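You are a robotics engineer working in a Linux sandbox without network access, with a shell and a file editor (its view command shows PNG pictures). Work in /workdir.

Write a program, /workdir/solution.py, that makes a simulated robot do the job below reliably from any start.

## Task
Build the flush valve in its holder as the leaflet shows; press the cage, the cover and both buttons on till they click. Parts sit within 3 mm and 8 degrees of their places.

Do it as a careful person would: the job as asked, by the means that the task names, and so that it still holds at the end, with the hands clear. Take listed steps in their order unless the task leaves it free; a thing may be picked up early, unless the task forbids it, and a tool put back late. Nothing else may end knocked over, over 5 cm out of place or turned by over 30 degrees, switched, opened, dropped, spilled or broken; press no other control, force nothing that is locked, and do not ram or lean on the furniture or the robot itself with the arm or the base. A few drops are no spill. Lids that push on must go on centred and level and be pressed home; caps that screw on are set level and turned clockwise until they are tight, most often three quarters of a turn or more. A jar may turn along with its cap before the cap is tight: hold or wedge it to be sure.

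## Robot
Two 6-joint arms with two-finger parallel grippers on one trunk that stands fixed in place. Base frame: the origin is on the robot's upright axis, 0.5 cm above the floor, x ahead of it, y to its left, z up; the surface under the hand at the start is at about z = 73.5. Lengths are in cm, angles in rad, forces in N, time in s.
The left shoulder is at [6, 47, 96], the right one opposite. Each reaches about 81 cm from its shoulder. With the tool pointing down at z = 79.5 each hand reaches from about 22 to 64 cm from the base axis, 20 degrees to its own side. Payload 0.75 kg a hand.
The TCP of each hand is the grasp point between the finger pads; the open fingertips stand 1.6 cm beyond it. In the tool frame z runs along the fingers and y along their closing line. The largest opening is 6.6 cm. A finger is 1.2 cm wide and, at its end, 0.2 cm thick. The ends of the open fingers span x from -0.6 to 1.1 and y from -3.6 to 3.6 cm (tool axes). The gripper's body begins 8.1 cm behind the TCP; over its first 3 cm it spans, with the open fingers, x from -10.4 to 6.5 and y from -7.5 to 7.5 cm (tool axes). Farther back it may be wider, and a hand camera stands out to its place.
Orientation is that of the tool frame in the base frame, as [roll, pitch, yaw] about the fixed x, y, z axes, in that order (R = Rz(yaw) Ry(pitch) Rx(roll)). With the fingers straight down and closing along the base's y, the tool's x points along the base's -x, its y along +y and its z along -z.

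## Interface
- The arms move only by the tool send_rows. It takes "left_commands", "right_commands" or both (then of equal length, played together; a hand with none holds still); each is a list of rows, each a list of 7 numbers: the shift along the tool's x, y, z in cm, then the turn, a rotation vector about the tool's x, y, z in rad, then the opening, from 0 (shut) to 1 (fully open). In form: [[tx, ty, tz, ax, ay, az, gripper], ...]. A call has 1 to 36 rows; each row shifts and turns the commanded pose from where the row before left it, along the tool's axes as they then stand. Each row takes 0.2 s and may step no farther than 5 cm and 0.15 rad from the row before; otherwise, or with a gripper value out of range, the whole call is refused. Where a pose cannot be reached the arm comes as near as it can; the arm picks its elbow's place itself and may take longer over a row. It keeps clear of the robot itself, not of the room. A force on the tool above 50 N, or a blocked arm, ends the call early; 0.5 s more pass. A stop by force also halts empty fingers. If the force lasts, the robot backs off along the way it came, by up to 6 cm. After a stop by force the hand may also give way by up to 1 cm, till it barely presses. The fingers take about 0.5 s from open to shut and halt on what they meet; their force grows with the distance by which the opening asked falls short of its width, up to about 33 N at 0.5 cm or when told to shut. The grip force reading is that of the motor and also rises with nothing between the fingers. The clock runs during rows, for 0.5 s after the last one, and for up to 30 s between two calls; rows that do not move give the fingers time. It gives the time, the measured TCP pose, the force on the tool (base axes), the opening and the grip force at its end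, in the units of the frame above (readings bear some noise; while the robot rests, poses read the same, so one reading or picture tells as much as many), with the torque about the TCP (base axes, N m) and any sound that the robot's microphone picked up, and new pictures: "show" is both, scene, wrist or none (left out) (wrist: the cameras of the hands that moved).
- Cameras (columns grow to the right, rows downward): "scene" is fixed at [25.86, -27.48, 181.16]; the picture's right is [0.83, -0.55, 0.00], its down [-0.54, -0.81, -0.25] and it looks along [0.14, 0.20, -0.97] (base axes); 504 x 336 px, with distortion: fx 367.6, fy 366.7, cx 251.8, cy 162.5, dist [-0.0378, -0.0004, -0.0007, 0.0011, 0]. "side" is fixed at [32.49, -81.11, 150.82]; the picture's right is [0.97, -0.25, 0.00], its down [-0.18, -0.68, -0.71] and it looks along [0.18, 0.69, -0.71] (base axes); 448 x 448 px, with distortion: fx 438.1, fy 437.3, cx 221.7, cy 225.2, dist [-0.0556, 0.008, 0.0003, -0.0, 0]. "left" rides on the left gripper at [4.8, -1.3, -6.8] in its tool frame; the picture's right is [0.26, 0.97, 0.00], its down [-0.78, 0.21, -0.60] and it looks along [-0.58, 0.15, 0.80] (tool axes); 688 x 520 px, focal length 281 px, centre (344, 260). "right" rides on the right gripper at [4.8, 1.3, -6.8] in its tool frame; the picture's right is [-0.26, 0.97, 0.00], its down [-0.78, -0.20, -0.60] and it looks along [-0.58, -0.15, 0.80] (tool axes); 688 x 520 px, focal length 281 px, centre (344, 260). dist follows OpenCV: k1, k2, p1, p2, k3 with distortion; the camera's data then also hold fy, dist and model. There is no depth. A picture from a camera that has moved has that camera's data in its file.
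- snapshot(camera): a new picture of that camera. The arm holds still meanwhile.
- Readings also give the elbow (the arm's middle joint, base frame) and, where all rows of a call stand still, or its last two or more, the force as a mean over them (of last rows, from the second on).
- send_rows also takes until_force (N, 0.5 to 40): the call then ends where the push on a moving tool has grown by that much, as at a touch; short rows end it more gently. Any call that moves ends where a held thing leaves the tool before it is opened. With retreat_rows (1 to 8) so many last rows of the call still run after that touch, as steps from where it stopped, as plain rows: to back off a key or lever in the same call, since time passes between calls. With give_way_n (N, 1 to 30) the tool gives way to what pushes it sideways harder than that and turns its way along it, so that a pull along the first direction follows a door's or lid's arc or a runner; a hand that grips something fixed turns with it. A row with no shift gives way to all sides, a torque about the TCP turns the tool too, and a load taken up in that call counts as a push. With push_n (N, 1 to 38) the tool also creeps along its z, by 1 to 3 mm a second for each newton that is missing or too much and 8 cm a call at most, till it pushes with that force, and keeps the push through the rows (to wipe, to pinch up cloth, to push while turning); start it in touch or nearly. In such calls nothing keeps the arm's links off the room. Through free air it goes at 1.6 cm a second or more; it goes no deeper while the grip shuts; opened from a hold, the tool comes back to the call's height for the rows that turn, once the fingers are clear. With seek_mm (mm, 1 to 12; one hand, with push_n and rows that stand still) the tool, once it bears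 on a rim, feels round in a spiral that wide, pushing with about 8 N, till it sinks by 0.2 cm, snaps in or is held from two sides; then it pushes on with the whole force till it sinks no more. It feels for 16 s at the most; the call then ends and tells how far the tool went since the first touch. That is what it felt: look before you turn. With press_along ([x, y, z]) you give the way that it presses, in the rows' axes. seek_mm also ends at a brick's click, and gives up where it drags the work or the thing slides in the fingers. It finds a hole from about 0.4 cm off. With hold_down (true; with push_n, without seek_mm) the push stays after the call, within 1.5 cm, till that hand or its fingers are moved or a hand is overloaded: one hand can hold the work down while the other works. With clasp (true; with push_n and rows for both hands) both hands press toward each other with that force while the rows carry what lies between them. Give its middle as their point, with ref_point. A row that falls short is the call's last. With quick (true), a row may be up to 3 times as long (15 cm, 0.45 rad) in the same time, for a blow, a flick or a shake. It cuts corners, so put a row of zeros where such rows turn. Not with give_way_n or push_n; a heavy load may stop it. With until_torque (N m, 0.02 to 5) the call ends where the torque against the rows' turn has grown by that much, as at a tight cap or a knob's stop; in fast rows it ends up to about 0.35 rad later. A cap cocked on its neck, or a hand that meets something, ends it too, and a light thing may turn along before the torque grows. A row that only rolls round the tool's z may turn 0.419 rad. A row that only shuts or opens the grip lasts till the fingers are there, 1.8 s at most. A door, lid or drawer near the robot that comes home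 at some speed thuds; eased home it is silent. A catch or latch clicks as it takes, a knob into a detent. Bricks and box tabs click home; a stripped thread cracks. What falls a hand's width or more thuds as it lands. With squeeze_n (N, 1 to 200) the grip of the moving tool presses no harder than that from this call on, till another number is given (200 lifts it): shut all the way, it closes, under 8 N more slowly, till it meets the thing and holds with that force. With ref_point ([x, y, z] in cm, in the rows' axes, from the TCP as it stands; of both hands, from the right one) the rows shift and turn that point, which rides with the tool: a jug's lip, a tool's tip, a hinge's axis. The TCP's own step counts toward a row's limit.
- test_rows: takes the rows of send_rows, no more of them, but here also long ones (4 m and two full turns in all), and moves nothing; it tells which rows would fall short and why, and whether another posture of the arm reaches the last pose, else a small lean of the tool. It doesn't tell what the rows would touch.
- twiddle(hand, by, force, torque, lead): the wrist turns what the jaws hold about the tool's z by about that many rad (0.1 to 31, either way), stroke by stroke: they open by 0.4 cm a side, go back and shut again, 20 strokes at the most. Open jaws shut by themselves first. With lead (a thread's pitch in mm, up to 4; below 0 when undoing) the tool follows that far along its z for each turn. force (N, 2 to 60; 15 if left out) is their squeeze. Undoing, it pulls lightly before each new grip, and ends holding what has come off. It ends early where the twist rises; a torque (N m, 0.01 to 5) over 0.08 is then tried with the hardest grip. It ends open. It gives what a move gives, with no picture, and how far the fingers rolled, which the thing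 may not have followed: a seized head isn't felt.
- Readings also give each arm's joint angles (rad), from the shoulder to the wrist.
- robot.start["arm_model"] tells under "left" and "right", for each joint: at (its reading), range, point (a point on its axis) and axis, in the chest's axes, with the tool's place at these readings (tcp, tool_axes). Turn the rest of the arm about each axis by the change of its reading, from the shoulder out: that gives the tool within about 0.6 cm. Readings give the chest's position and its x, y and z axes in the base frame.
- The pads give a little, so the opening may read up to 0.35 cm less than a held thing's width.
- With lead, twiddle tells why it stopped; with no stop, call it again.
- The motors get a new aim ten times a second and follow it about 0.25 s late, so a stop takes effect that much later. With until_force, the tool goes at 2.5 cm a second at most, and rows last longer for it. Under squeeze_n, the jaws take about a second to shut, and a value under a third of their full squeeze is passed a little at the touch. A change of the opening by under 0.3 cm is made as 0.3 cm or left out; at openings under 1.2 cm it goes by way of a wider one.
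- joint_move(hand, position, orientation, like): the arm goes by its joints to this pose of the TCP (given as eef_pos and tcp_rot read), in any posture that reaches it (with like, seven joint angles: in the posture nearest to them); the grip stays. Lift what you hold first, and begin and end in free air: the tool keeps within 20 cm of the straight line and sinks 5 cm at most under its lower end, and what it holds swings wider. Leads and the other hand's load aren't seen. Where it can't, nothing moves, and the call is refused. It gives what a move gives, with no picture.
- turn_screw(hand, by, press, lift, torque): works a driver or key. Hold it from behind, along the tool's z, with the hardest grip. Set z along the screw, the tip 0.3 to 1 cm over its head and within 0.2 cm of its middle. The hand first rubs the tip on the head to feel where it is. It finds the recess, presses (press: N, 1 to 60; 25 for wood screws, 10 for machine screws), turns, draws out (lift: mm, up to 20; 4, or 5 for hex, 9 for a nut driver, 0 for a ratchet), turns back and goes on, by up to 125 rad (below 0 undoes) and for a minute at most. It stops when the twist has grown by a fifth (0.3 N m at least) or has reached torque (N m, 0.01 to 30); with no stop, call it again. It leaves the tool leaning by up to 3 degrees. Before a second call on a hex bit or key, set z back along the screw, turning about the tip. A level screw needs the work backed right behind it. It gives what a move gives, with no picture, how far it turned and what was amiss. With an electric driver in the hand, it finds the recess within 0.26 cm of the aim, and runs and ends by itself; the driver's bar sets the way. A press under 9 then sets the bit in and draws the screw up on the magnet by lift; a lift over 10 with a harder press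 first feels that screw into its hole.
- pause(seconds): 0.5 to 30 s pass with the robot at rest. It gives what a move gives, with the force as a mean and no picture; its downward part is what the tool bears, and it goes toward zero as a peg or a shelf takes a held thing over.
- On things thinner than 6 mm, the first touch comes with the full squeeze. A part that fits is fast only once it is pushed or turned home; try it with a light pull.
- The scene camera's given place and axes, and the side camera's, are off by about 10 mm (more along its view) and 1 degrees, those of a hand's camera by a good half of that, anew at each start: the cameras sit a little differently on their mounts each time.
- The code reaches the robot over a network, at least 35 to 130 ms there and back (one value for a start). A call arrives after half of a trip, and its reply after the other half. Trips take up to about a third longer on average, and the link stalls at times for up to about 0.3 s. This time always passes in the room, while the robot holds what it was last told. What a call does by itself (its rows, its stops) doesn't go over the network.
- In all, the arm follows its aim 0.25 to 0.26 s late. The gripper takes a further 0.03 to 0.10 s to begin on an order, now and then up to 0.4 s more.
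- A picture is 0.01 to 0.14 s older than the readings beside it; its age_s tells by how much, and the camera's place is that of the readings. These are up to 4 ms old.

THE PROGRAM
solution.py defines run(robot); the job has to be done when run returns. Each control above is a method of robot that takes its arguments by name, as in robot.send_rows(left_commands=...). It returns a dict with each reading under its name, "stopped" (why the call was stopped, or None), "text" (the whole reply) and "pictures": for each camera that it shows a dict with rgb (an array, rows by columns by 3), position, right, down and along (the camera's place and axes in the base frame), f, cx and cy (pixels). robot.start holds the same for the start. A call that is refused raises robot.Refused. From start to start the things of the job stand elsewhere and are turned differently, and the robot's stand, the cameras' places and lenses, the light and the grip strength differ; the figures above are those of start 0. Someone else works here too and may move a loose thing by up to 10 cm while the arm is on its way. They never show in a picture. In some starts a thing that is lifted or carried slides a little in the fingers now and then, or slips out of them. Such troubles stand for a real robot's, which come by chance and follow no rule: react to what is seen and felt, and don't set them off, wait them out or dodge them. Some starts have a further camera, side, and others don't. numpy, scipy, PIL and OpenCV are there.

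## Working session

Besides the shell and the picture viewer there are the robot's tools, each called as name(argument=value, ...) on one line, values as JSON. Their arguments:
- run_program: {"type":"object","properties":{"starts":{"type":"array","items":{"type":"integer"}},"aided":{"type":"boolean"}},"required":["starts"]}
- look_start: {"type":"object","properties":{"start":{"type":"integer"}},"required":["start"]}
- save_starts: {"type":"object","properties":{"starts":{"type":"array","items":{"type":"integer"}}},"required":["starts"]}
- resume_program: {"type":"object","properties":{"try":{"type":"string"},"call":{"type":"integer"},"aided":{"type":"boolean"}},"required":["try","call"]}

Start 0 reads:
time_s: 0.0
left_eef_pos: [27.69, 8.44, 107.66]
left_tcp_rot: [3.121, -0.012, 3.138]
left_force: [-0.3, -0.3, 0.6]
left_ft_torque: [-0.02, 0.02, 0.0]
left_finger_gap: 6.61
left_gripper_force: 0.0
left_joint angles: [1.058, 0.323, 0.0, 1.079, 0.0, 1.765, 1.054]
left_elbow: [13.4, 33.8, 122.6]
right_eef_pos: [31.42, -16.16, 105.01]
right_tcp_rot: [-3.124, -0.014, -3.141]
right_force: [-0.1, 0.3, -0.6]
right_ft_torque: [0.01, -0.01, 0.02]
right_finger_gap: 6.61
right_gripper_force: 0.1
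right_joint angles: [0.881, 0.152, 0.0, 1.412, 0.0, 1.6, 0.881]
right_elbow: [12.6, -39.01, 124.79]
chest position: [0.01, 0.0, 96.0]
chest axes: [[1.0, -0.0003, 0.0], [0.0003, 1.0, 0.0], [0.0, 0.0, 1.0]]
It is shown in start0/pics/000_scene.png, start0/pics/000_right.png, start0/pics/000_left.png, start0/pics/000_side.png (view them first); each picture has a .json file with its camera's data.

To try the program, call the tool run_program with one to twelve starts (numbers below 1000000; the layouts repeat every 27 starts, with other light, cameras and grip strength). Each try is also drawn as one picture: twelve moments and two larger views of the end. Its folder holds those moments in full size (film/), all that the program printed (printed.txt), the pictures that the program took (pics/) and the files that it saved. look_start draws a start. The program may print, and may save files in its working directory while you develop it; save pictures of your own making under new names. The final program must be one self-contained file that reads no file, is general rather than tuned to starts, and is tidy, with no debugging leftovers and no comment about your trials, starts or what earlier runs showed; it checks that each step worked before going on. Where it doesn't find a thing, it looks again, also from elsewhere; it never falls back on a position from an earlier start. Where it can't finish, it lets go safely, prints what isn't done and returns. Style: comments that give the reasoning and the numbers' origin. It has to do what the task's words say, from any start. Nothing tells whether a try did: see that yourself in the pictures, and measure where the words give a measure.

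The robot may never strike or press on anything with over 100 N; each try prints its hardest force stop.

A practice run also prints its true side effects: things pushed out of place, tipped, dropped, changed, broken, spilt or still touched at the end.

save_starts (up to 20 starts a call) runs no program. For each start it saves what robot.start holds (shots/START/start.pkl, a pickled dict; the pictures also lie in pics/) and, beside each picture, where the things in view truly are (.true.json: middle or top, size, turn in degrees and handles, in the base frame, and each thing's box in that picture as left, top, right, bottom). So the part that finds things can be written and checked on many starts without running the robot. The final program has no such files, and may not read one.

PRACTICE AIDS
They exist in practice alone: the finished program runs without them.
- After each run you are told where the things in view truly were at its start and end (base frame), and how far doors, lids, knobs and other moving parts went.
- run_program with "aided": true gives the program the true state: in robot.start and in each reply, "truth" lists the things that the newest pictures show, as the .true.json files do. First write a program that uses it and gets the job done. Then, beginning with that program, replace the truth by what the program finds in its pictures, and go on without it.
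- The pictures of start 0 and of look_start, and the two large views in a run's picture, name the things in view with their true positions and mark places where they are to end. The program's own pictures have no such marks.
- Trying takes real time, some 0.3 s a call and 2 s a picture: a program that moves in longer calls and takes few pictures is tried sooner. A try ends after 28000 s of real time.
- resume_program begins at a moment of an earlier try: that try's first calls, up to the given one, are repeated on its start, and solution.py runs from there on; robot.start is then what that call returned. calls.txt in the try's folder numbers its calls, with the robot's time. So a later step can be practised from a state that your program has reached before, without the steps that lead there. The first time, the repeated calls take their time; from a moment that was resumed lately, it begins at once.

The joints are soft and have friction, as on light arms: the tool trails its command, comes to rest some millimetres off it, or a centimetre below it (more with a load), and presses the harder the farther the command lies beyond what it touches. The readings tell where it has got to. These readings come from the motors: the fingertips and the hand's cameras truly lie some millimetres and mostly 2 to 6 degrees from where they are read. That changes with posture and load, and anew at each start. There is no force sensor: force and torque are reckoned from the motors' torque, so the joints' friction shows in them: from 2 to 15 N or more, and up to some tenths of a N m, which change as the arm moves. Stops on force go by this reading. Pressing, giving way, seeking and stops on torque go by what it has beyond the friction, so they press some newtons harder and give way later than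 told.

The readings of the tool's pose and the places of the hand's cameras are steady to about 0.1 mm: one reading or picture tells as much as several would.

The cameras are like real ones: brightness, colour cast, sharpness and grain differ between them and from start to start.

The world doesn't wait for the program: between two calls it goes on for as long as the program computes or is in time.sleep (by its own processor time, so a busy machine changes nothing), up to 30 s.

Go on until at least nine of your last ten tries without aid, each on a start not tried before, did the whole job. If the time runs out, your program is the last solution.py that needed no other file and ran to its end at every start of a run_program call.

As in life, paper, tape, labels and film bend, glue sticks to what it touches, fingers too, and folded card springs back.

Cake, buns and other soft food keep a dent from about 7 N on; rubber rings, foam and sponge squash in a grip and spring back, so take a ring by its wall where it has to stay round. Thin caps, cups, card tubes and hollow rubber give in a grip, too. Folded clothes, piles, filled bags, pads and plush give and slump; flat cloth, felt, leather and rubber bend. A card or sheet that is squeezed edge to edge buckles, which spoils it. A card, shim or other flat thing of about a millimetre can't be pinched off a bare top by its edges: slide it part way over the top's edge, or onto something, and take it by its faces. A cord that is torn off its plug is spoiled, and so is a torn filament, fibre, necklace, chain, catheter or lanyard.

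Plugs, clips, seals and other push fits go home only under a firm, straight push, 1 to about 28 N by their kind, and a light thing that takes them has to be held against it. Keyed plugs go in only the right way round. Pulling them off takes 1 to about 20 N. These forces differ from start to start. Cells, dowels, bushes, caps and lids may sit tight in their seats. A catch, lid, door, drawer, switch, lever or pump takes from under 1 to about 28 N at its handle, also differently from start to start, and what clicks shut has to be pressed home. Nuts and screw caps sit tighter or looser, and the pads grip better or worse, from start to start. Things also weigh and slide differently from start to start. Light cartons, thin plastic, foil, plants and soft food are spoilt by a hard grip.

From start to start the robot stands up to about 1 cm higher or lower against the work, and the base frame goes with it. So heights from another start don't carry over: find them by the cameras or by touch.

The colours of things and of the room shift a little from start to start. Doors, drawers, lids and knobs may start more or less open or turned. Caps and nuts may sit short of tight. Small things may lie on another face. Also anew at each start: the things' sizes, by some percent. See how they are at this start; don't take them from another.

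```bash
cd /workdir; ls -laR . | head -50; cat start0/pics/*.json; nproc; python3 -c "import cv2, numpy, scipy; print(cv2.__version__, numpy.__version__, scipy.__version__)"
```

```text
.:
total 16
drwxr-xr-x  4 agent agent 4096 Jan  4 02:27 .
drwxr-xr-x 22 root  root  4096 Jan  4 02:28 ..
drwxr-xr-x  2 agent agent 4096 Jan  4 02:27 pics
drwxr-xr-x  3 agent agent 4096 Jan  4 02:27 start0

./pics:
total 8
drwxr-xr-x 2 agent agent 4096 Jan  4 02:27 .
drwxr-xr-x 4 agent agent 4096 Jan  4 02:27 ..

./start0:
total 12
drwxr-xr-x 3 agent agent 4096 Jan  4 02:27 .
drwxr-xr-x 4 agent agent 4096 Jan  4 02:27 ..
drwxr-xr-x 2 agent agent 4096 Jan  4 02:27 pics

./start0/pics:
total 1488
drwxr-xr-x 2 agent agent   4096 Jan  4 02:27 .
drwxr-xr-x 3 agent agent   4096 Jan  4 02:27 ..
-rw-r--r-- 1 agent agent    194 Jan  1  1970 000_left.json
-rw-r--r-- 1 agent agent 425525 Jan  1  1970 000_left.png
-rw-r--r-- 1 agent agent    198 Jan  1  1970 000_right.json
-rw-r--r-- 1 agent agent 494386 Jan  1  1970 000_right.png
-rw-r--r-- 1 agent agent    275 Jan  1  1970 000_scene.json
-rw-r--r-- 1 agent agent 278497 Jan  1  1970 000_scene.png
-rw-r--r-- 1 agent agent    270 Jan  1  1970 000_side.json
-rw-r--r-- 1 agent agent 296200 Jan  1  1970 000_side.png
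{"position": [23.07, 6.93, 114.42], "right": [-0.252, 0.9675, 0.0237], "down": [0.7831, 0.1895, 0.5924], "along": [0.5686, 0.1679, -0.8053], "f": 281.2, "cx": 344.0, "cy": 260.0, "age_s": 0.037}{"position": [26.77, -14.8, 111.76], "right": [0.2558, 0.9666, -0.0196], "down": [0.7835, -0.1953, 0.5898], "along": [0.5664, -0.1661, -0.8073], "f": 281.2, "cx": 344.0, "cy": 260.0, "age_s": 0.038}{"position": [25.86, -27.48, 181.16], "right": [0.8331, -0.5532, 0.0], "down": [-0.5362, -0.8075, -0.2459], "along": [0.136, 0.2049, -0.9693], "f": 367.6, "cx": 251.8, "cy": 162.5, "fy": 366.7, "dist": [-0.0378, -0.0004, -0.0007, 0.0011, 0], "model": "radial", "age_s": 0.05}{"position": [32.49, -81.11, 150.82], "right": [0.9676, -0.2523, 0.0], "down": [-0.1779, -0.6824, -0.709], "along": [0.1789, 0.686, -0.7052], "f": 438.1, "cx": 221.7, "cy": 225.2, "fy": 437.3, "dist": [-0.0556, 0.008, 0.0003, -0.0, 0], "model": "radial", "age_s": 0.052}2
4.12.0 2.3.5 1.16.1
```

View /workdir/start0/pics/000_scene.png

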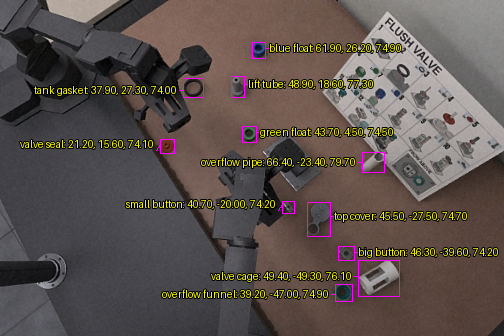

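View /workdir/start0/pics/000_right.png

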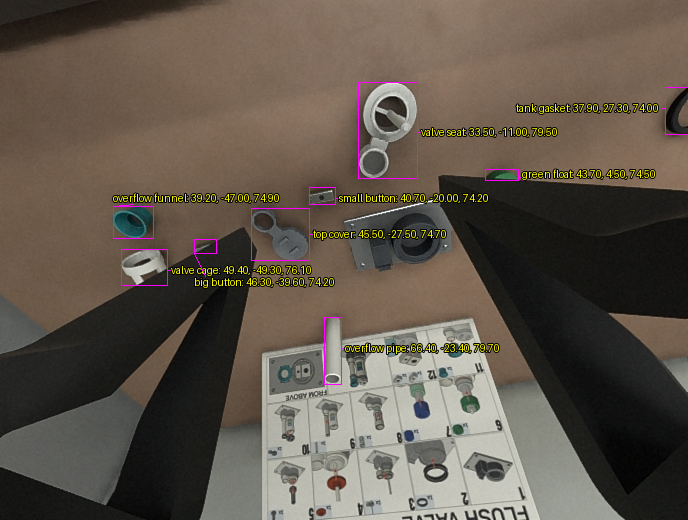

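View /workdir/start0/pics/000_left.png

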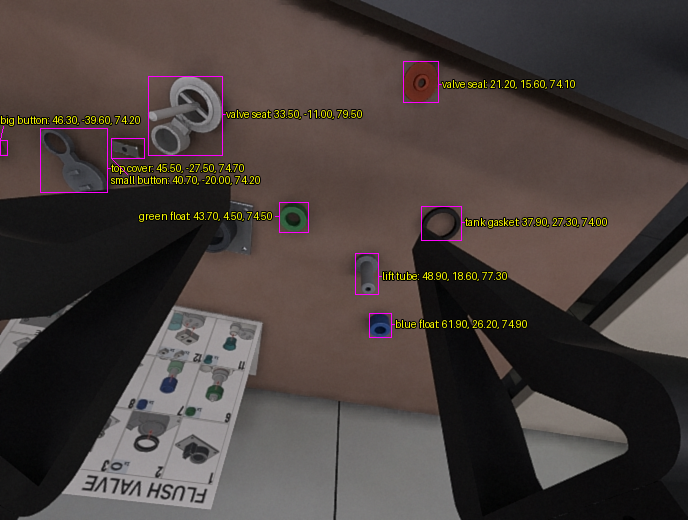

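View /workdir/start0/pics/000_side.png

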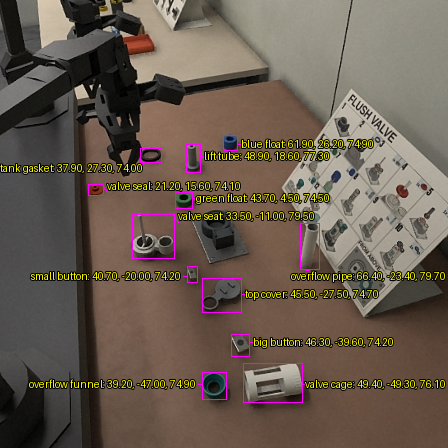

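save_starts(starts=[0,1,2,3,4,5,6,7,8,9,10,11,12,13])

```text
shots/0: start.pkl, pics/000_scene.true.json, pics/000_right.true.json, pics/000_left.true.json, pics/000_side.true.json
shots/1: start.pkl, pics/000_scene.true.json, pics/000_right.true.json, pics/000_left.true.json, pics/000_side.true.json
shots/2: start.pkl, pics/000_scene.true.json, pics/000_right.true.json, pics/000_left.true.json, pics/000_side.true.json
shots/3: start.pkl, pics/000_scene.true.json, pics/000_right.true.json, pics/000_left.true.json, pics/000_side.true.json
shots/4: start.pkl, pics/000_scene.true.json, pics/000_right.true.json, pics/000_left.true.json, pics/000_side.true.json
shots/5: start.pkl, pics/000_scene.true.json, pics/000_right.true.json, pics/000_left.true.json, pics/000_side.true.json
shots/6: start.pkl, pics/000_scene.true.json, pics/000_right.true.json, pics/000_left.true.json, pics/000_side.true.json
shots/7: start.pkl, pics/000_scene.true.json, pics/000_right.true.json, pics/000_left.true.json, pics/000_side.true.json
shots/8: start.pkl, pics/000_scene.true.json, pics/000_right.true.json, pics/000_left.true.json, pics/000_side.true.json
shots/9: start.pkl, pics/000_scene.true.json, pics/000_right.true.json, pics/000_left.true.json, pics/000_side.true.json
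shots/10: start.pkl, pics/000_scene.true.json, pics/000_right.true.json, pics/000_left.true.json, pics/000_side.true.json
shots/11: start.pkl, pics/000_scene.true.json, pics/000_right.true.json, pics/000_left.true.json, pics/000_side.true.json
shots/12: start.pkl, pics/000_scene.true.json, pics/000_right.true.json, pics/000_left.true.json, pics/000_side.true.json
shots/13: start.pkl, pics/000_scene.true.json, pics/000_right.true.json, pics/000_left.true.json, pics/000_side.true.json
```

```bash
cd /workdir; ls -la shots/0 shots/0/pics; cat shots/0/pics/000_side.true.json; python3 -c "
import pickle
d=pickle.load(open('shots/0/start.pkl','rb'))
for k,v in d.items():
    if k=='pictures':
        for c,p in v.items(): print(c,{a:(b.shape if hasattr(b,'shape') else b) for a,b in p.items()})
    else: print(k,v)
"; free -g; pip list 2>/dev/null; which gcc g++ cc
```

```text
shots/0:
total 3200
drwxr-xr-x  3 agent agent    4096 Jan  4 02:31 .
drwxr-xr-x 16 agent agent    4096 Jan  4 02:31 ..
drwxr-xr-x  2 agent agent    4096 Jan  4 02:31 pics
-rw-r--r--  1 agent agent 3261934 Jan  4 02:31 start.pkl

shots/0/pics:
total 1512
drwxr-xr-x 2 agent agent   4096 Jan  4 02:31 .
drwxr-xr-x 3 agent agent   4096 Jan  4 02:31 ..
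-rw-r--r-- 1 agent agent    194 Jan  1  1970 000_left.json
-rw-r--r-- 1 agent agent 430666 Jan  1  1970 000_left.png
-rw-r--r-- 1 agent agent   1886 Jan  1  1970 000_left.true.json
-rw-r--r-- 1 agent agent    198 Jan  1  1970 000_right.json
-rw-r--r-- 1 agent agent 504892 Jan  1  1970 000_right.png
-rw-r--r-- 1 agent agent   1891 Jan  1  1970 000_right.true.json
-rw-r--r-- 1 agent agent    275 Jan  1  1970 000_scene.json
-rw-r--r-- 1 agent agent 271993 Jan  1  1970 000_scene.png
-rw-r--r-- 1 agent agent   1945 Jan  1  1970 000_scene.true.json
-rw-r--r-- 1 agent agent    270 Jan  1  1970 000_side.json
-rw-r--r-- 1 agent agent 286887 Jan  1  1970 000_side.png
-rw-r--r-- 1 agent agent   1979 Jan  1  1970 000_side.true.json
{"time_s": 0.0, "things": [{"name": "tank gasket", "centre": [37.9, 27.3, 74.0], "size": [6.0, 6.0, 1.0], "yaw": -77.0, "tilt": 0, "foot_top_z": [73.5, 74.5], "box": [140, 148, 161, 162]}, {"name": "valve seat", "centre": [33.5, -11.0, 79.5], "size": [10.0, 6.0, 11.9], "yaw": -29.0, "tilt": 0, "foot_top_z": [73.5, 85.5], "box": [132, 214, 174, 258]}, {"name": "valve seal", "centre": [21.2, 15.6, 74.1], "size": [4.1, 4.1, 1.3], "yaw": -152.0, "tilt": 0, "foot_top_z": [73.3, 74.8], "box": [88, 184, 103, 195]}, {"name": "lift tube", "centre": [48.9, 18.6, 77.3], "size": [3.9, 3.9, 7.5], "yaw": -138.0, "tilt": 0, "foot_top_z": [73.5, 81.0], "box": [186, 144, 200, 172]}, {"name": "green float", "centre": [43.7, 4.5, 74.5], "size": [4.1, 4.1, 2.0], "yaw": -172.0, "tilt": 0, "foot_top_z": [73.5, 75.5], "box": [175, 192, 192, 208]}, {"name": "blue float", "centre": [61.9, 26.2, 74.9], "size": [4.1, 4.1, 2.8], "yaw": -7.0, "tilt": 0, "foot_top_z": [73.5, 76.3], "box": [223, 135, 237, 150]}, {"name": "overflow pipe", "centre": [66.4, -23.4, 79.7], "size": [2.5, 2.5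, 12.4], "yaw": -99.0, "tilt": 0, "foot_top_z": [73.5, 85.9], "box": [300, 223, 319, 269]}, {"name": "overflow funnel", "centre": [39.2, -47.0, 74.9], "size": [4.1, 4.1, 2.8], "yaw": 74.0, "tilt": 0, "foot_top_z": [73.5, 76.3], "box": [202, 372, 226, 399]}, {"name": "valve cage", "centre": [49.4, -49.3, 76.1], "size": [5.3, 5.3, 9.3], "yaw": -70.0, "tilt": 90, "foot_top_z": [73.5, 78.8], "box": [243, 363, 302, 402]}, {"name": "top cover", "centre": [45.5, -27.5, 74.7], "size": [9.7, 5.5, 2.3], "yaw": -150.0, "tilt": 0, "foot_top_z": [73.5, 75.8], "box": [202, 278, 241, 312]}, {"name": "big button", "centre": [46.3, -39.6, 74.2], "size": [2.4, 3.4, 1.4], "yaw": -172.0, "tilt": 0, "foot_top_z": [73.5, 74.9], "box": [231, 334, 249, 356]}, {"name": "small button", "centre": [40.7, -20.0, 74.2], "size": [1.5, 3.4, 1.4], "yaw": 1.0, "tilt": 0, "foot_top_z": [73.5, 74.9], "box": [187, 266, 197, 282]}]}stopped None
text time_s: 0.0
left_eef_pos: [27.69, 8.44, 107.66]
left_tcp_rot: [3.121, -0.012, 3.138]
left_force: [-0.3, -0.3, 0.6]
left_ft_torque: [-0.02, 0.02, 0.0]
left_finger_gap: 6.61
left_gripper_force: 0.0
left_joint angles: [1.058, 0.323, 0.0, 1.079, 0.0, 1.765, 1.054]
left_elbow: [13.4, 33.8, 122.6]
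right_eef_pos: [31.42, -16.16, 105.01]
right_tcp_rot: [-3.124, -0.014, -3.141]
right_force: [-0.1, 0.3, -0.6]
right_ft_torque: [0.01, -0.01, 0.02]
right_finger_gap: 6.61
right_gripper_force: 0.1
right_joint angles: [0.881, 0.152, 0.0, 1.412, 0.0, 1.6, 0.881]
right_elbow: [12.6, -39.01, 124.79]
chest position: [0.01, 0.0, 96.0]
chest axes: [[1.0, -0.0003, 0.0], [0.0003, 1.0, 0.0], [0.0, 0.0, 1.0]]
time_s 0.0
left_eef_pos [27.69, 8.44, 107.66]
left_tcp_rot [3.121, -0.012, 3.138]
left_force [-0.3, -0.3, 0.6]
left_ft_torque [-0.02, 0.02, 0.0]
left_finger_gap 6.61
left_gripper_force 0.0
left_joint angles [1.058, 0.323, 0.0, 1.079, 0.0, 1.765, 1.054]
left_elbow [13.4, 33.8, 122.6]
right_eef_pos [31.42, -16.16, 105.01]
right_tcp_rot [-3.124, -0.014, -3.141]
right_force [-0.1, 0.3, -0.6]
right_ft_torque [0.01, -0.01, 0.02]
right_finger_gap 6.61
right_gripper_force 0.1
right_joint angles [0.881, 0.152, 0.0, 1.412, 0.0, 1.6, 0.881]
right_elbow [12.6, -39.01, 124.79]
chest position [0.01, 0.0, 96.0]
chest axes [[1.0, -0.0003, 0.0], [0.0003, 1.0, 0.0], [0.0, 0.0, 1.0]]
scene {'position': (3,), 'right': (3,), 'down': (3,), 'along': (3,), 'f': 367.6, 'cx': 251.8, 'cy': 162.5, 'fy': 366.7, 'dist': (5,), 'model': 'radial', 'age_s': 0.05, 'rgb': (336, 504, 3)}
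right {'position': (3,), 'right': (3,), 'down': (3,), 'along': (3,), 'f': 281.2, 'cx': 344.0, 'cy': 260.0, 'age_s': 0.038, 'rgb': (520, 688, 3)}
left {'position': (3,), 'right': (3,), 'down': (3,), 'along': (3,), 'f': 281.2, 'cx': 344.0, 'cy': 260.0, 'age_s': 0.037, 'rgb': (520, 688, 3)}
side {'position': (3,), 'right': (3,), 'down': (3,), 'along': (3,), 'f': 438.1, 'cx': 221.7, 'cy': 225.2, 'fy': 437.3, 'dist': (5,), 'model': 'radial', 'age_s': 0.052, 'rgb': (448, 448, 3)}
arm_model {'left': {'at': [1.05802, 0.32219, 0.0, 1.07914, 0.0007, 1.76418, 1.05418], 'range': [[-3.05433, 3.05433], [-1.81514, 1.22173], [0.0, 0.0], [0.03491, 3.10669], [-3.05433, 3.05433], [-1.8326, 2.19911], [-3.05433, 3.05433]], 'point': [[6.0, 47.0, -4.8], [6.0, 47.0, 0.0], [6.0, 47.0, 0.0], [13.43, 33.8, 26.57], [23.1, 16.62, 29.95], [27.94, 8.03, 31.63], [27.81, 8.25, 21.16]], 'axis': [[0.0, 0.0, -1.0], [0.8714, 0.4906, 0.0], [0.0, 0.0, 0.0], [0.8714, 0.4906, 0.0], [-0.4835, 0.8589, -0.1687], [0.8715, 0.4905, -0.0007], [0.0122, -0.0204, 0.9997]], 'slides': [False, False, False, False, False, False, False], 'tcp': [27.7, 8.44, 11.66], 'tool_axes': [[-0.9999, 0.0031, 0.0115], [0.0034, 0.9998, 0.0204], [-0.0115, 0.0204, -0.9997]]}, 'right': {'at': [0.88209, 0.15202, 0.0, 1.41162, -0.0007, 1.60099, 0.88069], 'range': [[-3.05433, 3.05433], [-1.81514, 1.22173], [0.0, 0.0], [0.03491, 3.10669], [-3.05433, 3.05433], [-1.8326, 2.19911], [-3.05433, 3.05433]], 'point': [[6.0, -47.0, -4.81], [6.0, -47.0, 0.0], [6.0, -47.0, 0.0], [12.63, -38.95, 28.75], [25.34, -23.51, 28.9], [31.69, -15.79, 28.97], [31.55, -15.98, 18.5]], 'axis': [[0.0, 0.0, 1.0], [-0.7721, 0.6355, 0.0], [0.0, 0.0, 0.0], [-0.7721, 0.6355, 0.0], [0.6355, 0.772, 0.0073], [-0.7721, 0.6356, -0.0007], [-0.014, -0.0181, -0.9997]], 'slides': [False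, False, False, False, False, False, False], 'tcp': [31.42, -16.15, 9.0], 'tool_axes': [[-0.9999, -0.0005, 0.0132], [-0.0007, 0.9998, -0.0181], [-0.0132, -0.0181, -0.9997]]}}
               total        used        free      shared  buff/cache   available
Mem:               3           0           3           0           0           3
Swap:              0           0           0which: no gcc in (/usr/local/sbin:/usr/local/bin:/usr/sbin:/usr/bin:/sbin:/bin)
which: no g++ in (/usr/local/sbin:/usr/local/bin:/usr/sbin:/usr/bin:/sbin:/bin)
which: no cc in (/usr/local/sbin:/usr/local/bin:/usr/sbin:/usr/bin:/sbin:/bin)
```

View /tmp/a.png

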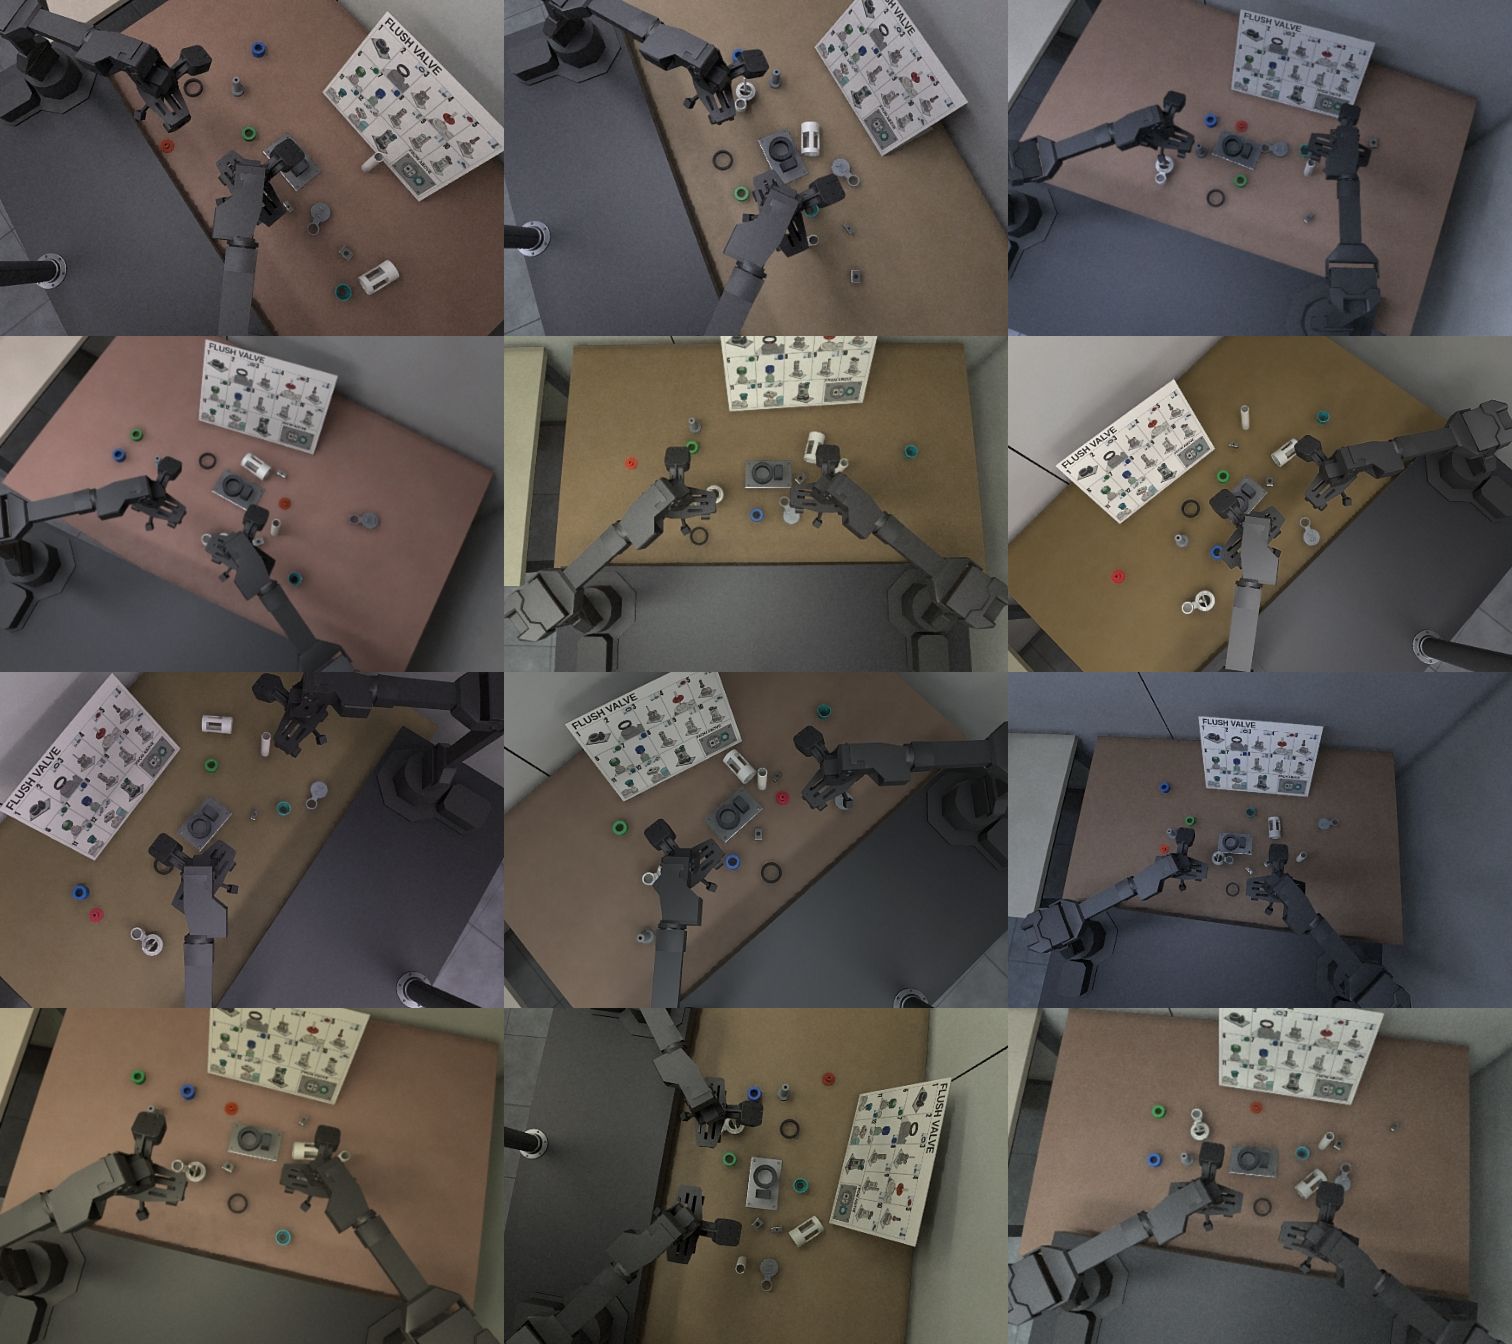

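View /tmp/b.png

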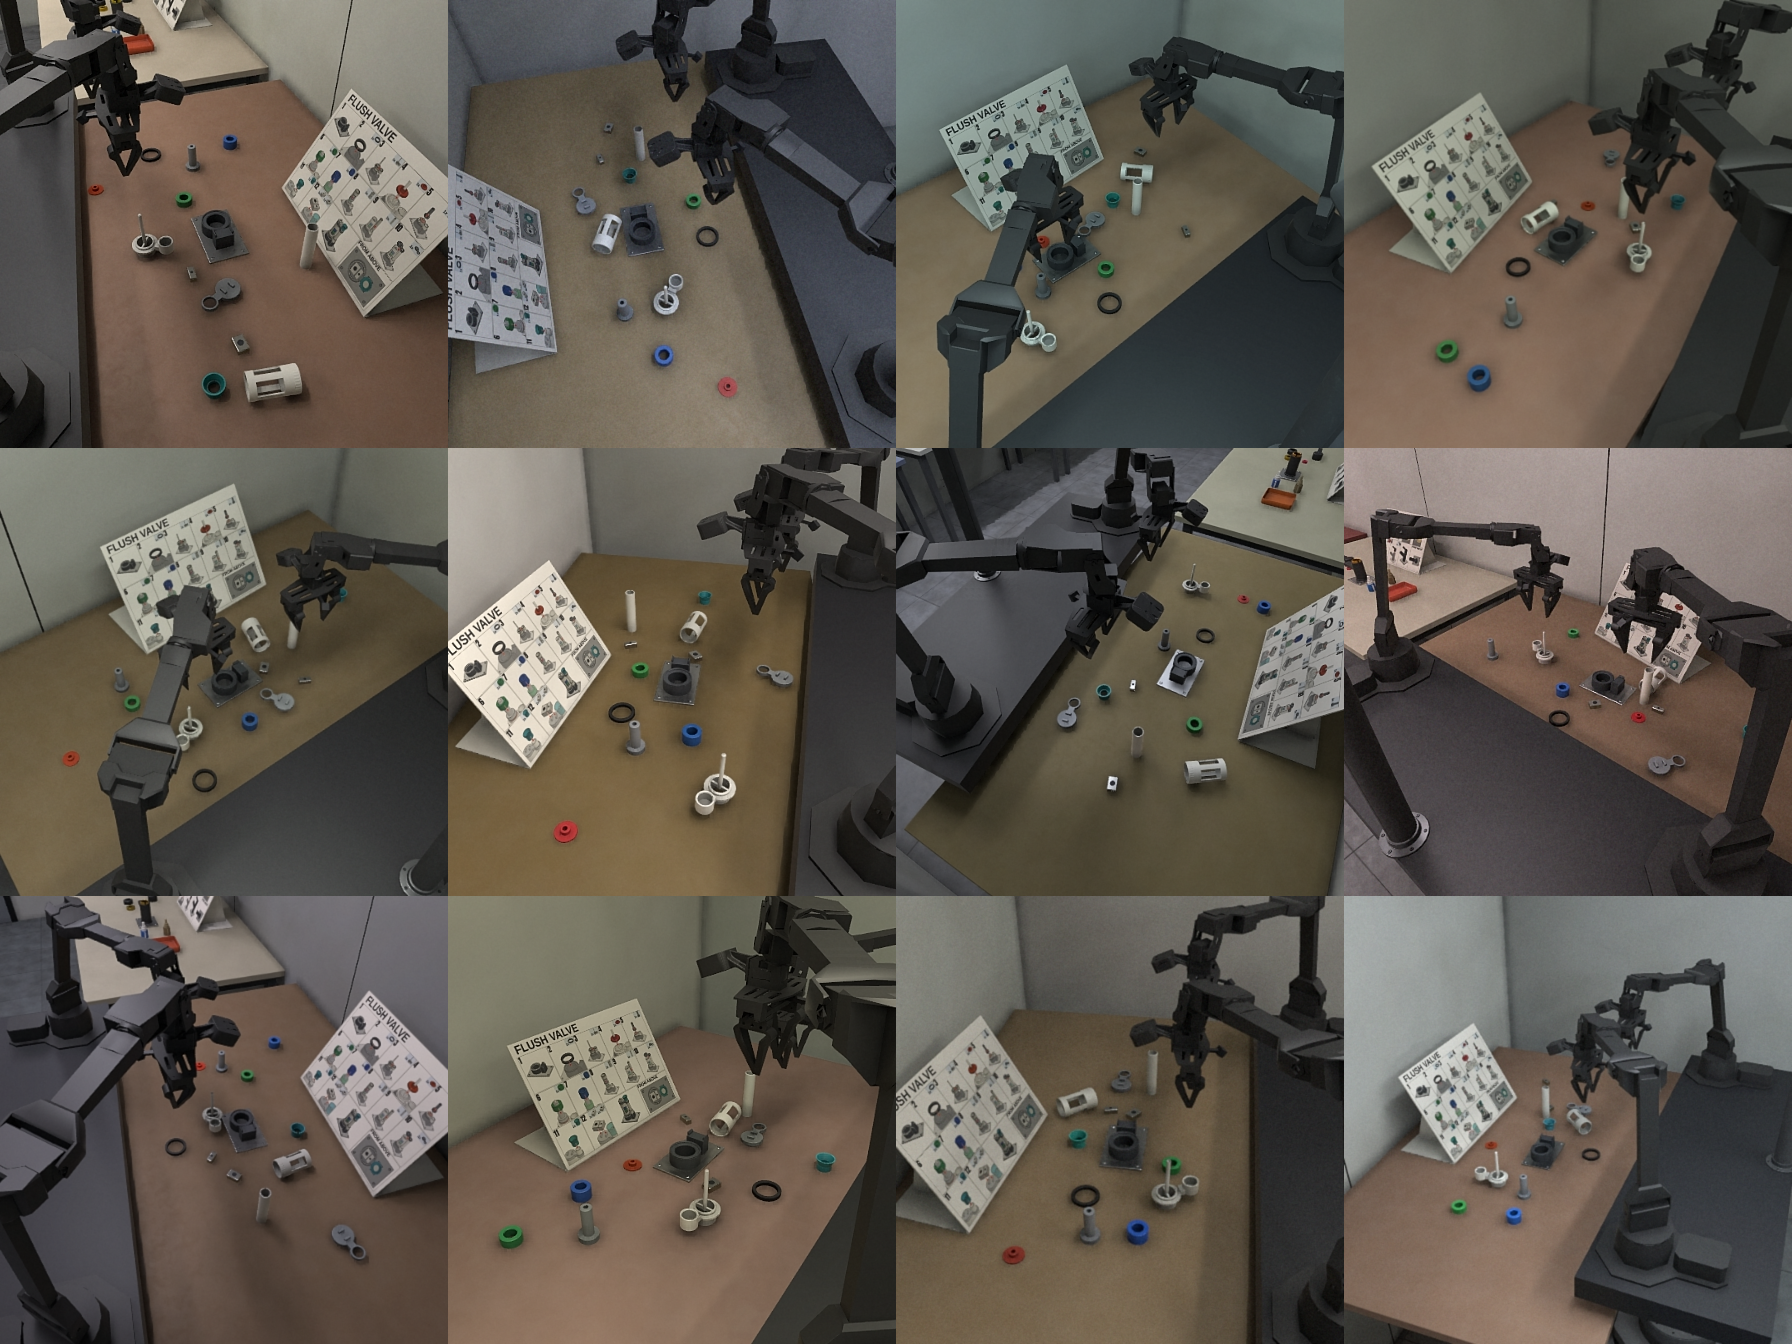

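```bash
cd /workdir; cat > solution.py <<'EOF'
import numpy as np, time, pickle
from scipy.spatial.transform import Rotation as Rot
def pose(r,h): return np.array(r[h+'_eef_pos'],float), Rot.from_euler('xyz',r[h+'_tcp_rot']).as_matrix()
DOWN=np.diag([-1.,1,-1])
def Ry(a): return Rot.from_euler('y',a,degrees=True).as_matrix()
def Rz(a): return Rot.from_euler('z',a,degrees=True).as_matrix()
def rows_to(p0,R0,p1,R1,g,step=3.0):
    rv=Rot.from_matrix(R0.T@R1).as_rotvec()
    n=int(max(1,np.ceil(np.linalg.norm(p1-p0)/step),np.ceil(np.linalg.norm(rv)/0.12)))
    rows=[];R=R0
    for i in range(n):
        rows.append([*(R.T@(p1-p0)/n),*(rv/n),g]); R=R@Rot.from_rotvec(rv/n).as_matrix()
    return [[float(x) for x in r] for r in rows]
def run(robot):
    r=robot.start
    print(r.keys()); print(r.get('truth'))
    print([m for m in dir(robot) if not m.startswith('_')])
    cmd={h:pose(r,h) for h in ('left','right')}
    def go(h,p,R,g=1.0,**k):
        p=np.array(p,float)
        t=time.time()
        r=robot.send_rows(**{h+'_commands':rows_to(*cmd[h],p,R,g)},**k)
        cmd[h]=(p,R)
        q,Q=pose(r,h)
        print(h,'cmd',p,'err',np.round(q-p,2),np.round(np.degrees(Rot.from_matrix(Q@R.T).as_rotvec()),2),r['stopped'],r[h+'_force'],r['time_s'],round(time.time()-t,2))
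        return r
    r=go('left',[30,30,105],DOWN)
    print(r['text'], r.keys())
    go('right',[55,-12,104],Ry(-18)@DOWN,show='wrist')
    for i in range(3): go('right',[55,-12,104],Ry(-18)@DOWN)
    go('right',[66,-2,99],Ry(-18)@DOWN,show='wrist')
    go('right',[74,-4,97],Ry(-18)@DOWN,show='wrist')
    go('right',[72,-12,97],Ry(-18)@DOWN,show='wrist')
    go('right',[72,-20,97],Ry(-18)@DOWN,show='wrist')
    go('right',[68,-20,91],Ry(-12)@DOWN,show='wrist')
    go('right',[68,-12,90],Ry(-12)@DOWN,show='wrist')
    go('right',[68,-4,90],Ry(-12)@DOWN,show='wrist')
    go('right',[66,-2,84],Ry(-18)@DOWN,show='wrist')
    r=go('right',[66,-12,84],Ry(-18)@DOWN,show='both')
    print(r['text'], r.keys(), r['pictures'].keys())
    t=time.time(); r=robot.snapshot(camera='left'); print(time.time()-t, r['text'], r.keys())
    go('right',[50,-12,100],DOWN)
EOF
python3 -c "
import json
c=json.load(open('/workdir/shots/0/pics/000_scene.json'))
import numpy as np
for u,v,z in [(322,93,74.5),(418,203,74.5),(387,12,99)]:
    d=np.array(c['along'])+(u-c['cx'])/c['f']*np.array(c['right'])+(v-c['cy'])/c['f']*np.array(c['down'])
    p=np.array(c['position']); print(p+d*(z-p[2])/d[2])
"
```

```text
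[71.68497792  1.63803097 74.5       ]
[ 74.41482464 -41.8434014   74.5       ]
[88.46980322  3.9262653  99.        ]
```

```bash
cd /workdir; python3 - <<'EOF'
s=open('solution.py').read()
i=s.index("    r=go('left',[30,30,105]")
s=s[:i]+'''    r=go('right',[30,-30,105],DOWN)
    print(r['text'], r.keys())
    go('left',[55,0,104],Ry(-18)@DOWN,show='wrist')
    for i in range(3): go('left',[55,0,104],Ry(-18)@DOWN)
    for z in (95,88,82):
      for y in ((-11,-2,9) if z!=88 else (9,-2,-11)):
        go('left',[70.3+(z-73)*0.68-7,y,z],Ry(-18)@DOWN,show='wrist')
    r=go('left',[55,12,104],DOWN,show='both')
    print(r['text'], r.keys(), r['pictures'].keys())
    t=time.time(); r=robot.snapshot(camera='left'); print(time.time()-t, r['text'], r.keys())
'''
open('solution.py','w').write(s)
EOF
```

```text
(no output)
```

run_program(starts=[9], aided=true)

```text
start 9: the program ran to its end; ended at 21 s after 16 calls; force stops 0; side effects: none; picture: runs/002_start9/film.png
truly, at the start (base frame, cm): tank gasket middle [33.7, 2.5, 73.5], turned -141.0 degrees; valve seat middle [39.9, 18.3, 78.7], turned 88.0 degrees; valve seal middle [61.4, 11.0, 73.6], turned -33.0 degrees; lift tube middle [54.1, 32.5, 76.6], turned -2.0 degrees; green float middle [64.7, 41.3, 74.0], turned -57.0 degrees; blue float middle [63.2, 25.0, 74.4], turned 10.0 degrees; overflow pipe middle [51.6, -22.9, 78.9], turned -92.0 degrees; overflow funnel middle [27.2, -12.1, 74.4], turned 110.0 degrees; valve cage middle [53.0, -14.3, 75.5], turned 35.0 degrees; top cover middle [45.0, -14.3, 74.1], turned -83.0 degrees; big button middle [43.6, 7.6, 73.7], turned -15.0 degrees; small button middle [62.5, -11.2, 73.7], turned -115.0 degrees; valve leaflet middle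 [79.5, 0.5, 85.7], turned -92.0 degrees
truly, at the end (base frame, cm): tank gasket middle [33.7, 2.5, 73.5], turned -141.0 degrees; valve seat middle [39.9, 18.3, 78.7], turned 88.0 degrees; valve seal middle [61.4, 11.0, 73.6], turned -33.0 degrees; lift tube middle [54.1, 32.5, 76.6], turned -2.0 degrees; green float middle [64.7, 41.3, 74.0], turned -57.0 degrees; blue float middle [63.2, 25.0, 74.4], turned 10.0 degrees; overflow pipe middle [51.6, -22.9, 78.9], turned -92.0 degrees; overflow funnel middle [27.2, -12.1, 74.4], turned 110.0 degrees; valve cage middle [53.0, -14.3, 75.5], turned 35.0 degrees; top cover middle [45.0, -14.3, 74.1], turned -83.0 degrees; big button middle [43.6, 7.6, 73.7], turned -15.0 degrees; small button middle [62.5, -11.2, 73.7], turned -115.0 degrees
0.15] None [-3.1, 2.1, 0.1] 5.6 0.47
left cmd [ 55.   0. 104.] err [-10.87   7.66   2.11] [0.48 8.6  0.15] None [-2.4, 2.0, -0.1] 6.4 0.57
left cmd [ 78.26 -11.    95.  ] err [-34.04  18.59  10.94] [0.49 8.6  0.03] None [-2.5, 3.1, -0.8] 7.3 0.92
left cmd [78.26 -2.   95.  ] err [-33.83  18.61  10.06] [0.86 9.01 0.3 ] None [4.7, -4.3, 2.1] 8.7 1.22
left cmd [78.26  9.   95.  ] err [-33.8   18.56  10.09] [0.42 9.   0.19] None [4.4, -2.7, 1.2] 10.2 1.33
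left cmd [73.5  9.  88. ] err [-34.92  18.67  11.44] [ 0.33  8.89 -0.13] None [3.6, -1.7, 0.8] 11.4 1.07
left cmd [73.5 -2.  88. ] err [-35.32  19.18  11.65] [ 0.5  8.6 -0.2] None [-2.8, 2.5, -2.6] 12.9 1.26
left cmd [ 73.5 -11.   88. ] err [-35.19  18.95  11.16] [ 0.62  8.6  -0.29] None [-2.7, 5.1, -0.8] 14.1 1.2
left cmd [ 69.42 -11.    82.  ] err [-35.28  18.74  11.59] [ 1.29  8.83 -0.13] None [4.1, -4.9, -0.5] 15.4 1.22
left cmd [69.42 -2.   82.  ] err [-35.46  18.5   11.86] [0.87 8.49 0.24] None [3.4, -4.3, 0.5] 16.6 1.18
left cmd [69.42  9.   82.  ] err [-35.65  18.61  12.38] [0.37 8.49 0.06] None [3.0, -2.6, -0.6] 18.1 1.25
left cmd [ 55.  12. 104.] err [-32.34  18.72  13.99] [ 0.05  8.19 -0.38] None [-1.4, 1.6, -2.8] 20.5 2.12
time_s: 20.5
left_eef_pos: [22.66, 30.72, 117.99]
left_tcp_rot: [-3.142, -0.143, 3.135]
left_force: [-1.4, 1.6, -2.8]
left_ft_torque: [0.02, -0.05, -0.04]
left_finger_gap: 6.6
left_gripper_force: 0.0
left_joint angles: [0.695, -0.274, 0.0, 1.459, 0.103, 2.065, 0.731]
left_elbow: [4.2, 48.51, 126.5]
right_eef_pos: [29.87, -29.79, 104.91]
right_tcp_rot: [3.134, 0.0, 3.141]
right_force: [1.9, 3.0, 1.4]
right_ft_torque: [0.02, -0.09, -0.08]
right_finger_gap: 6.6
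right_gripper_force: 0.0
right_joint angles: [0.621, -0.216, 0.0, 1.843, 0.005, 1.51, 0.62]
right_elbow: [5.5, -47.4, 126.6]
left joints allow a turn about the tool's z of: [3.665, -2.269]
chest position: [0.01, 0.0, 96.01]
chest axes: [[1.0, 0.0, 0.0], [0.0, 1.0, 0.0], [0.0, 0.0, 1.0]] dict_keys(['stopped', 'text', 'time_s', 'left_eef_pos', 'left_tcp_rot', 'left_force', 'left_ft_torque', 'left_finger_gap', 'left_gripper_force', 'left_joint angles', 'left_elbow', 'right_eef_pos', 'right_tcp_rot', 'right_force', 'right_ft_torque', 'right_finger_gap', 'right_gripper_force', 'right_joint angles', 'right_elbow', "left joints allow a turn about the tool's z of", 'chest position', 'chest axes', 'truth', 'pictures']) dict_keys(['scene', 'left'])
0.43890929222106934 taken dict_keys(['stopped', 'text', 'taken', 'truth', 'pictures'])
```

```bash
cd /workdir; ls runs/002_start9 runs/002_start9/pics; cut -c1-600 runs/002_start9/printed.txt | head -40; cut -c1-300 runs/002_start9/calls.txt
```

```text
runs/002_start9:
calls.txt
film
film.png
pics
printed.txt
solution.py

runs/002_start9/pics:
000_left.json
000_left.png
000_right.json
000_right.png
000_scene.json
000_scene.png
000_side.json
000_side.png
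002_left.json
002_left.png
007_left.json
007_left.png
008_left.json
008_left.png
009_left.json
009_left.png
010_left.json
010_left.png
012_left.json
012_left.png
013_left.json
013_left.png
014_left.json
014_left.png
015_left.json
015_left.png
017_left.json
017_left.png
018_left.json
018_left.png
018_scene.json
018_scene.png
019_left.json
019_left.png
dict_keys(['stopped', 'text', 'time_s', 'left_eef_pos', 'left_tcp_rot', 'left_force', 'left_ft_torque', 'left_finger_gap', 'left_gripper_force', 'left_joint angles', 'left_elbow', 'right_eef_pos', 'right_tcp_rot', 'right_force', 'right_ft_torque', 'right_finger_gap', 'right_gripper_force', 'right_joint angles', 'right_elbow', 'chest position', 'chest axes', 'truth', 'pictures', 'arm_model'])
[{'name': 'tank gasket', 'centre': [33.7, 2.5, 73.5], 'size': [5.7, 5.7, 1.0], 'yaw': -141.0, 'tilt': 0, 'foot_top_z': [73.0, 74.0]}, {'name': 'valve seat', 'centre': [39.9, 18.3, 78.7], 'size': [9.6, 5.7, 11.5], 'yaw': 88.0, 'tilt': 0, 'foot_top_z': [73.0, 84.5]}, {'name': 'valve seal', 'centre': [61.4, 11.0, 73.6], 'size': [3.9, 3.9, 1.3], 'yaw': -33.0, 'tilt': 0, 'foot_top_z': [72.8, 74.3]}, {'name': 'lift tube', 'centre': [54.1, 32.5, 76.6], 'size': [3.8, 3.8, 7.2], 'yaw': -2.0, 'tilt': 0, 'foot_top_z': [73.0, 80.2]}, {'name': 'green float', 'centre': [64.7, 41.3, 74.0], 'size': [3.9, 3.9,
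['Refused', 'start']
right cmd [ 30. -30. 105.] err [-0.08  0.25 -0.09] [ 0.43 -0.23 -0.09] None [2.1, 2.2, -0.5] 2.0 1.21
time_s: 2.0
left_eef_pos: [30.93, 17.22, 108.75]
left_tcp_rot: [3.124, -0.014, 3.138]
left_force: [0.0, 0.4, -0.5]
left_ft_torque: [-0.01, -0.01, 0.0]
left_finger_gap: 6.6
left_gripper_force: 0.0
left_joint angles: [0.874, 0.12, 0.0, 1.33, 0.0, 1.716, 0.869]
left_elbow: [12.11, 39.69, 125.11]
right_eef_pos: [29.92, -29.75, 104.91]
right_tcp_rot: [3.134, 0.004, 3.14]
right_force: [2.1, 2.2, -0.5]
right_ft_torque: [0.0, -0.05, -0.05]
right_finger_gap: 6.6
right_gripper_force: 0.1
right_joint angles: [0.621, -0.215, 0.0, 1.841, 0.005, 1.508, 0.621]
right_elbow: [5.5, -47.29, 126.61]
right joints allow a turn about the tool's z of: [2.443, -3.665]
chest position: [0.01, 0.0, 96.01]
chest axes: [[1.0, 0.0, 0.0], [0.0, 1.0, 0.0], [0.0, 0.0, 1.0]] dict_keys(['stopped', 'text', 'time_s', 'left_eef_pos', 'left_tcp_rot', 'left_force', 'left_ft_torque', 'left_finger_gap', 'left_gripper_force', 'left_joint angles', 'left_elbow', 'right_eef_pos', 'right_tcp_rot', 'right_force', 'right_ft_torque', 'right_finger_gap', 'right_gripper_force', 'right_joint angles', 'right_elbow', "right joints allow a turn about the tool's z of", 'chest position', 'chest axes', 'truth', 'pictures'])
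left cmd [ 55.   0. 104.] err [-10.87   7.65   2.09] [0.49 8.72 0.03] None [-3.4, 2.6, -0.4] 3.9 1.58
left cmd [ 55.   0. 104.] err [-10.87   7.66   2.11] [0.48 8.6  0.15] None [-2.8, 3.1, -0.1] 4.8 0.49
left cmd [ 55.   0. 104.] err [-10.87   7.66   2.11] [0.48 8.6  0.15] None [-3.1, 2.1, 0.1] 5.6 0.47
left cmd [ 55.   0. 104.] err [-10.87   7.66   2.11] [0.48 8.6  0.15] None [-2.4, 2.0, -0.1] 6.4 0.57
left cmd [ 78.26 -11.    95.  ] err [-34.04  18.59  10.94] [0.49 8.6  0.03] None [-2.5, 3.1, -0.8] 7.3 0.92
left cmd [78.26 -2.   95.  ] err [-33.83  18.61  10.06] [0.86 9.01 0.3 ] None [4.7, -4.3, 2.1] 8.7 1.22
left cmd [78.26  9.   95.  ] err [-33.8   18.56  10.09] [0.42 9.   0.19] None [4.4, -2.7, 1.2] 10.2 1.33
left cmd [73.5  9.  88. ] err [-34.92  18.67  11.44] [ 0.33  8.89 -0.13] None [3.6, -1.7, 0.8] 11.4 1.07
left cmd [73.5 -2.  88. ] err [-35.32  19.18  11.65] [ 0.5  8.6 -0.2] None [-2.8, 2.5, -2.6] 12.9 1.26
left cmd [ 73.5 -11.   88. ] err [-35.19  18.95  11.16] [ 0.62  8.6  -0.29] None [-2.7, 5.1, -0.8] 14.1 1.2
left cmd [ 69.42 -11.    82.  ] err [-35.28  18.74  11.59] [ 1.29  8.83 -0.13] None [4.1, -4.9, -0.5] 15.4 1.22
left cmd [69.42 -2.   82.  ] err [-35.46  18.5   11.86] [0.87 8.49 0.24] None [3.4, -4.3, 0.5] 16.6 1.18
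left cmd [69.42  9.   82.  ] err [-35.65  18.61  12.38] [0.37 8.49 0.06] None [3.0, -2.6, -0.6] 18.1 1.25
left cmd [ 55.  12. 104.] err [-32.34  18.72  13.99] [ 0.05  8.19 -0.38] None [-1.4, 1.6, -2.8] 20.5 2.12
time_s: 20.5
left_eef_pos: [22.66, 30.72, 117.99]
1 2.0 s send_rows
2 3.9 s send_rows
3 4.8 s send_rows
4 5.6 s send_rows
5 6.4 s send_rows
6 7.3 s send_rows
7 8.7 s send_rows
8 10.2 s send_rows
9 11.4 s send_rows
10 12.9 s send_rows
11 14.1 s send_rows
12 15.4 s send_rows
13 16.6 s send_rows
14 18.1 s send_rows
15 20.5 s send_rows
16 20.6 s snapshot
```

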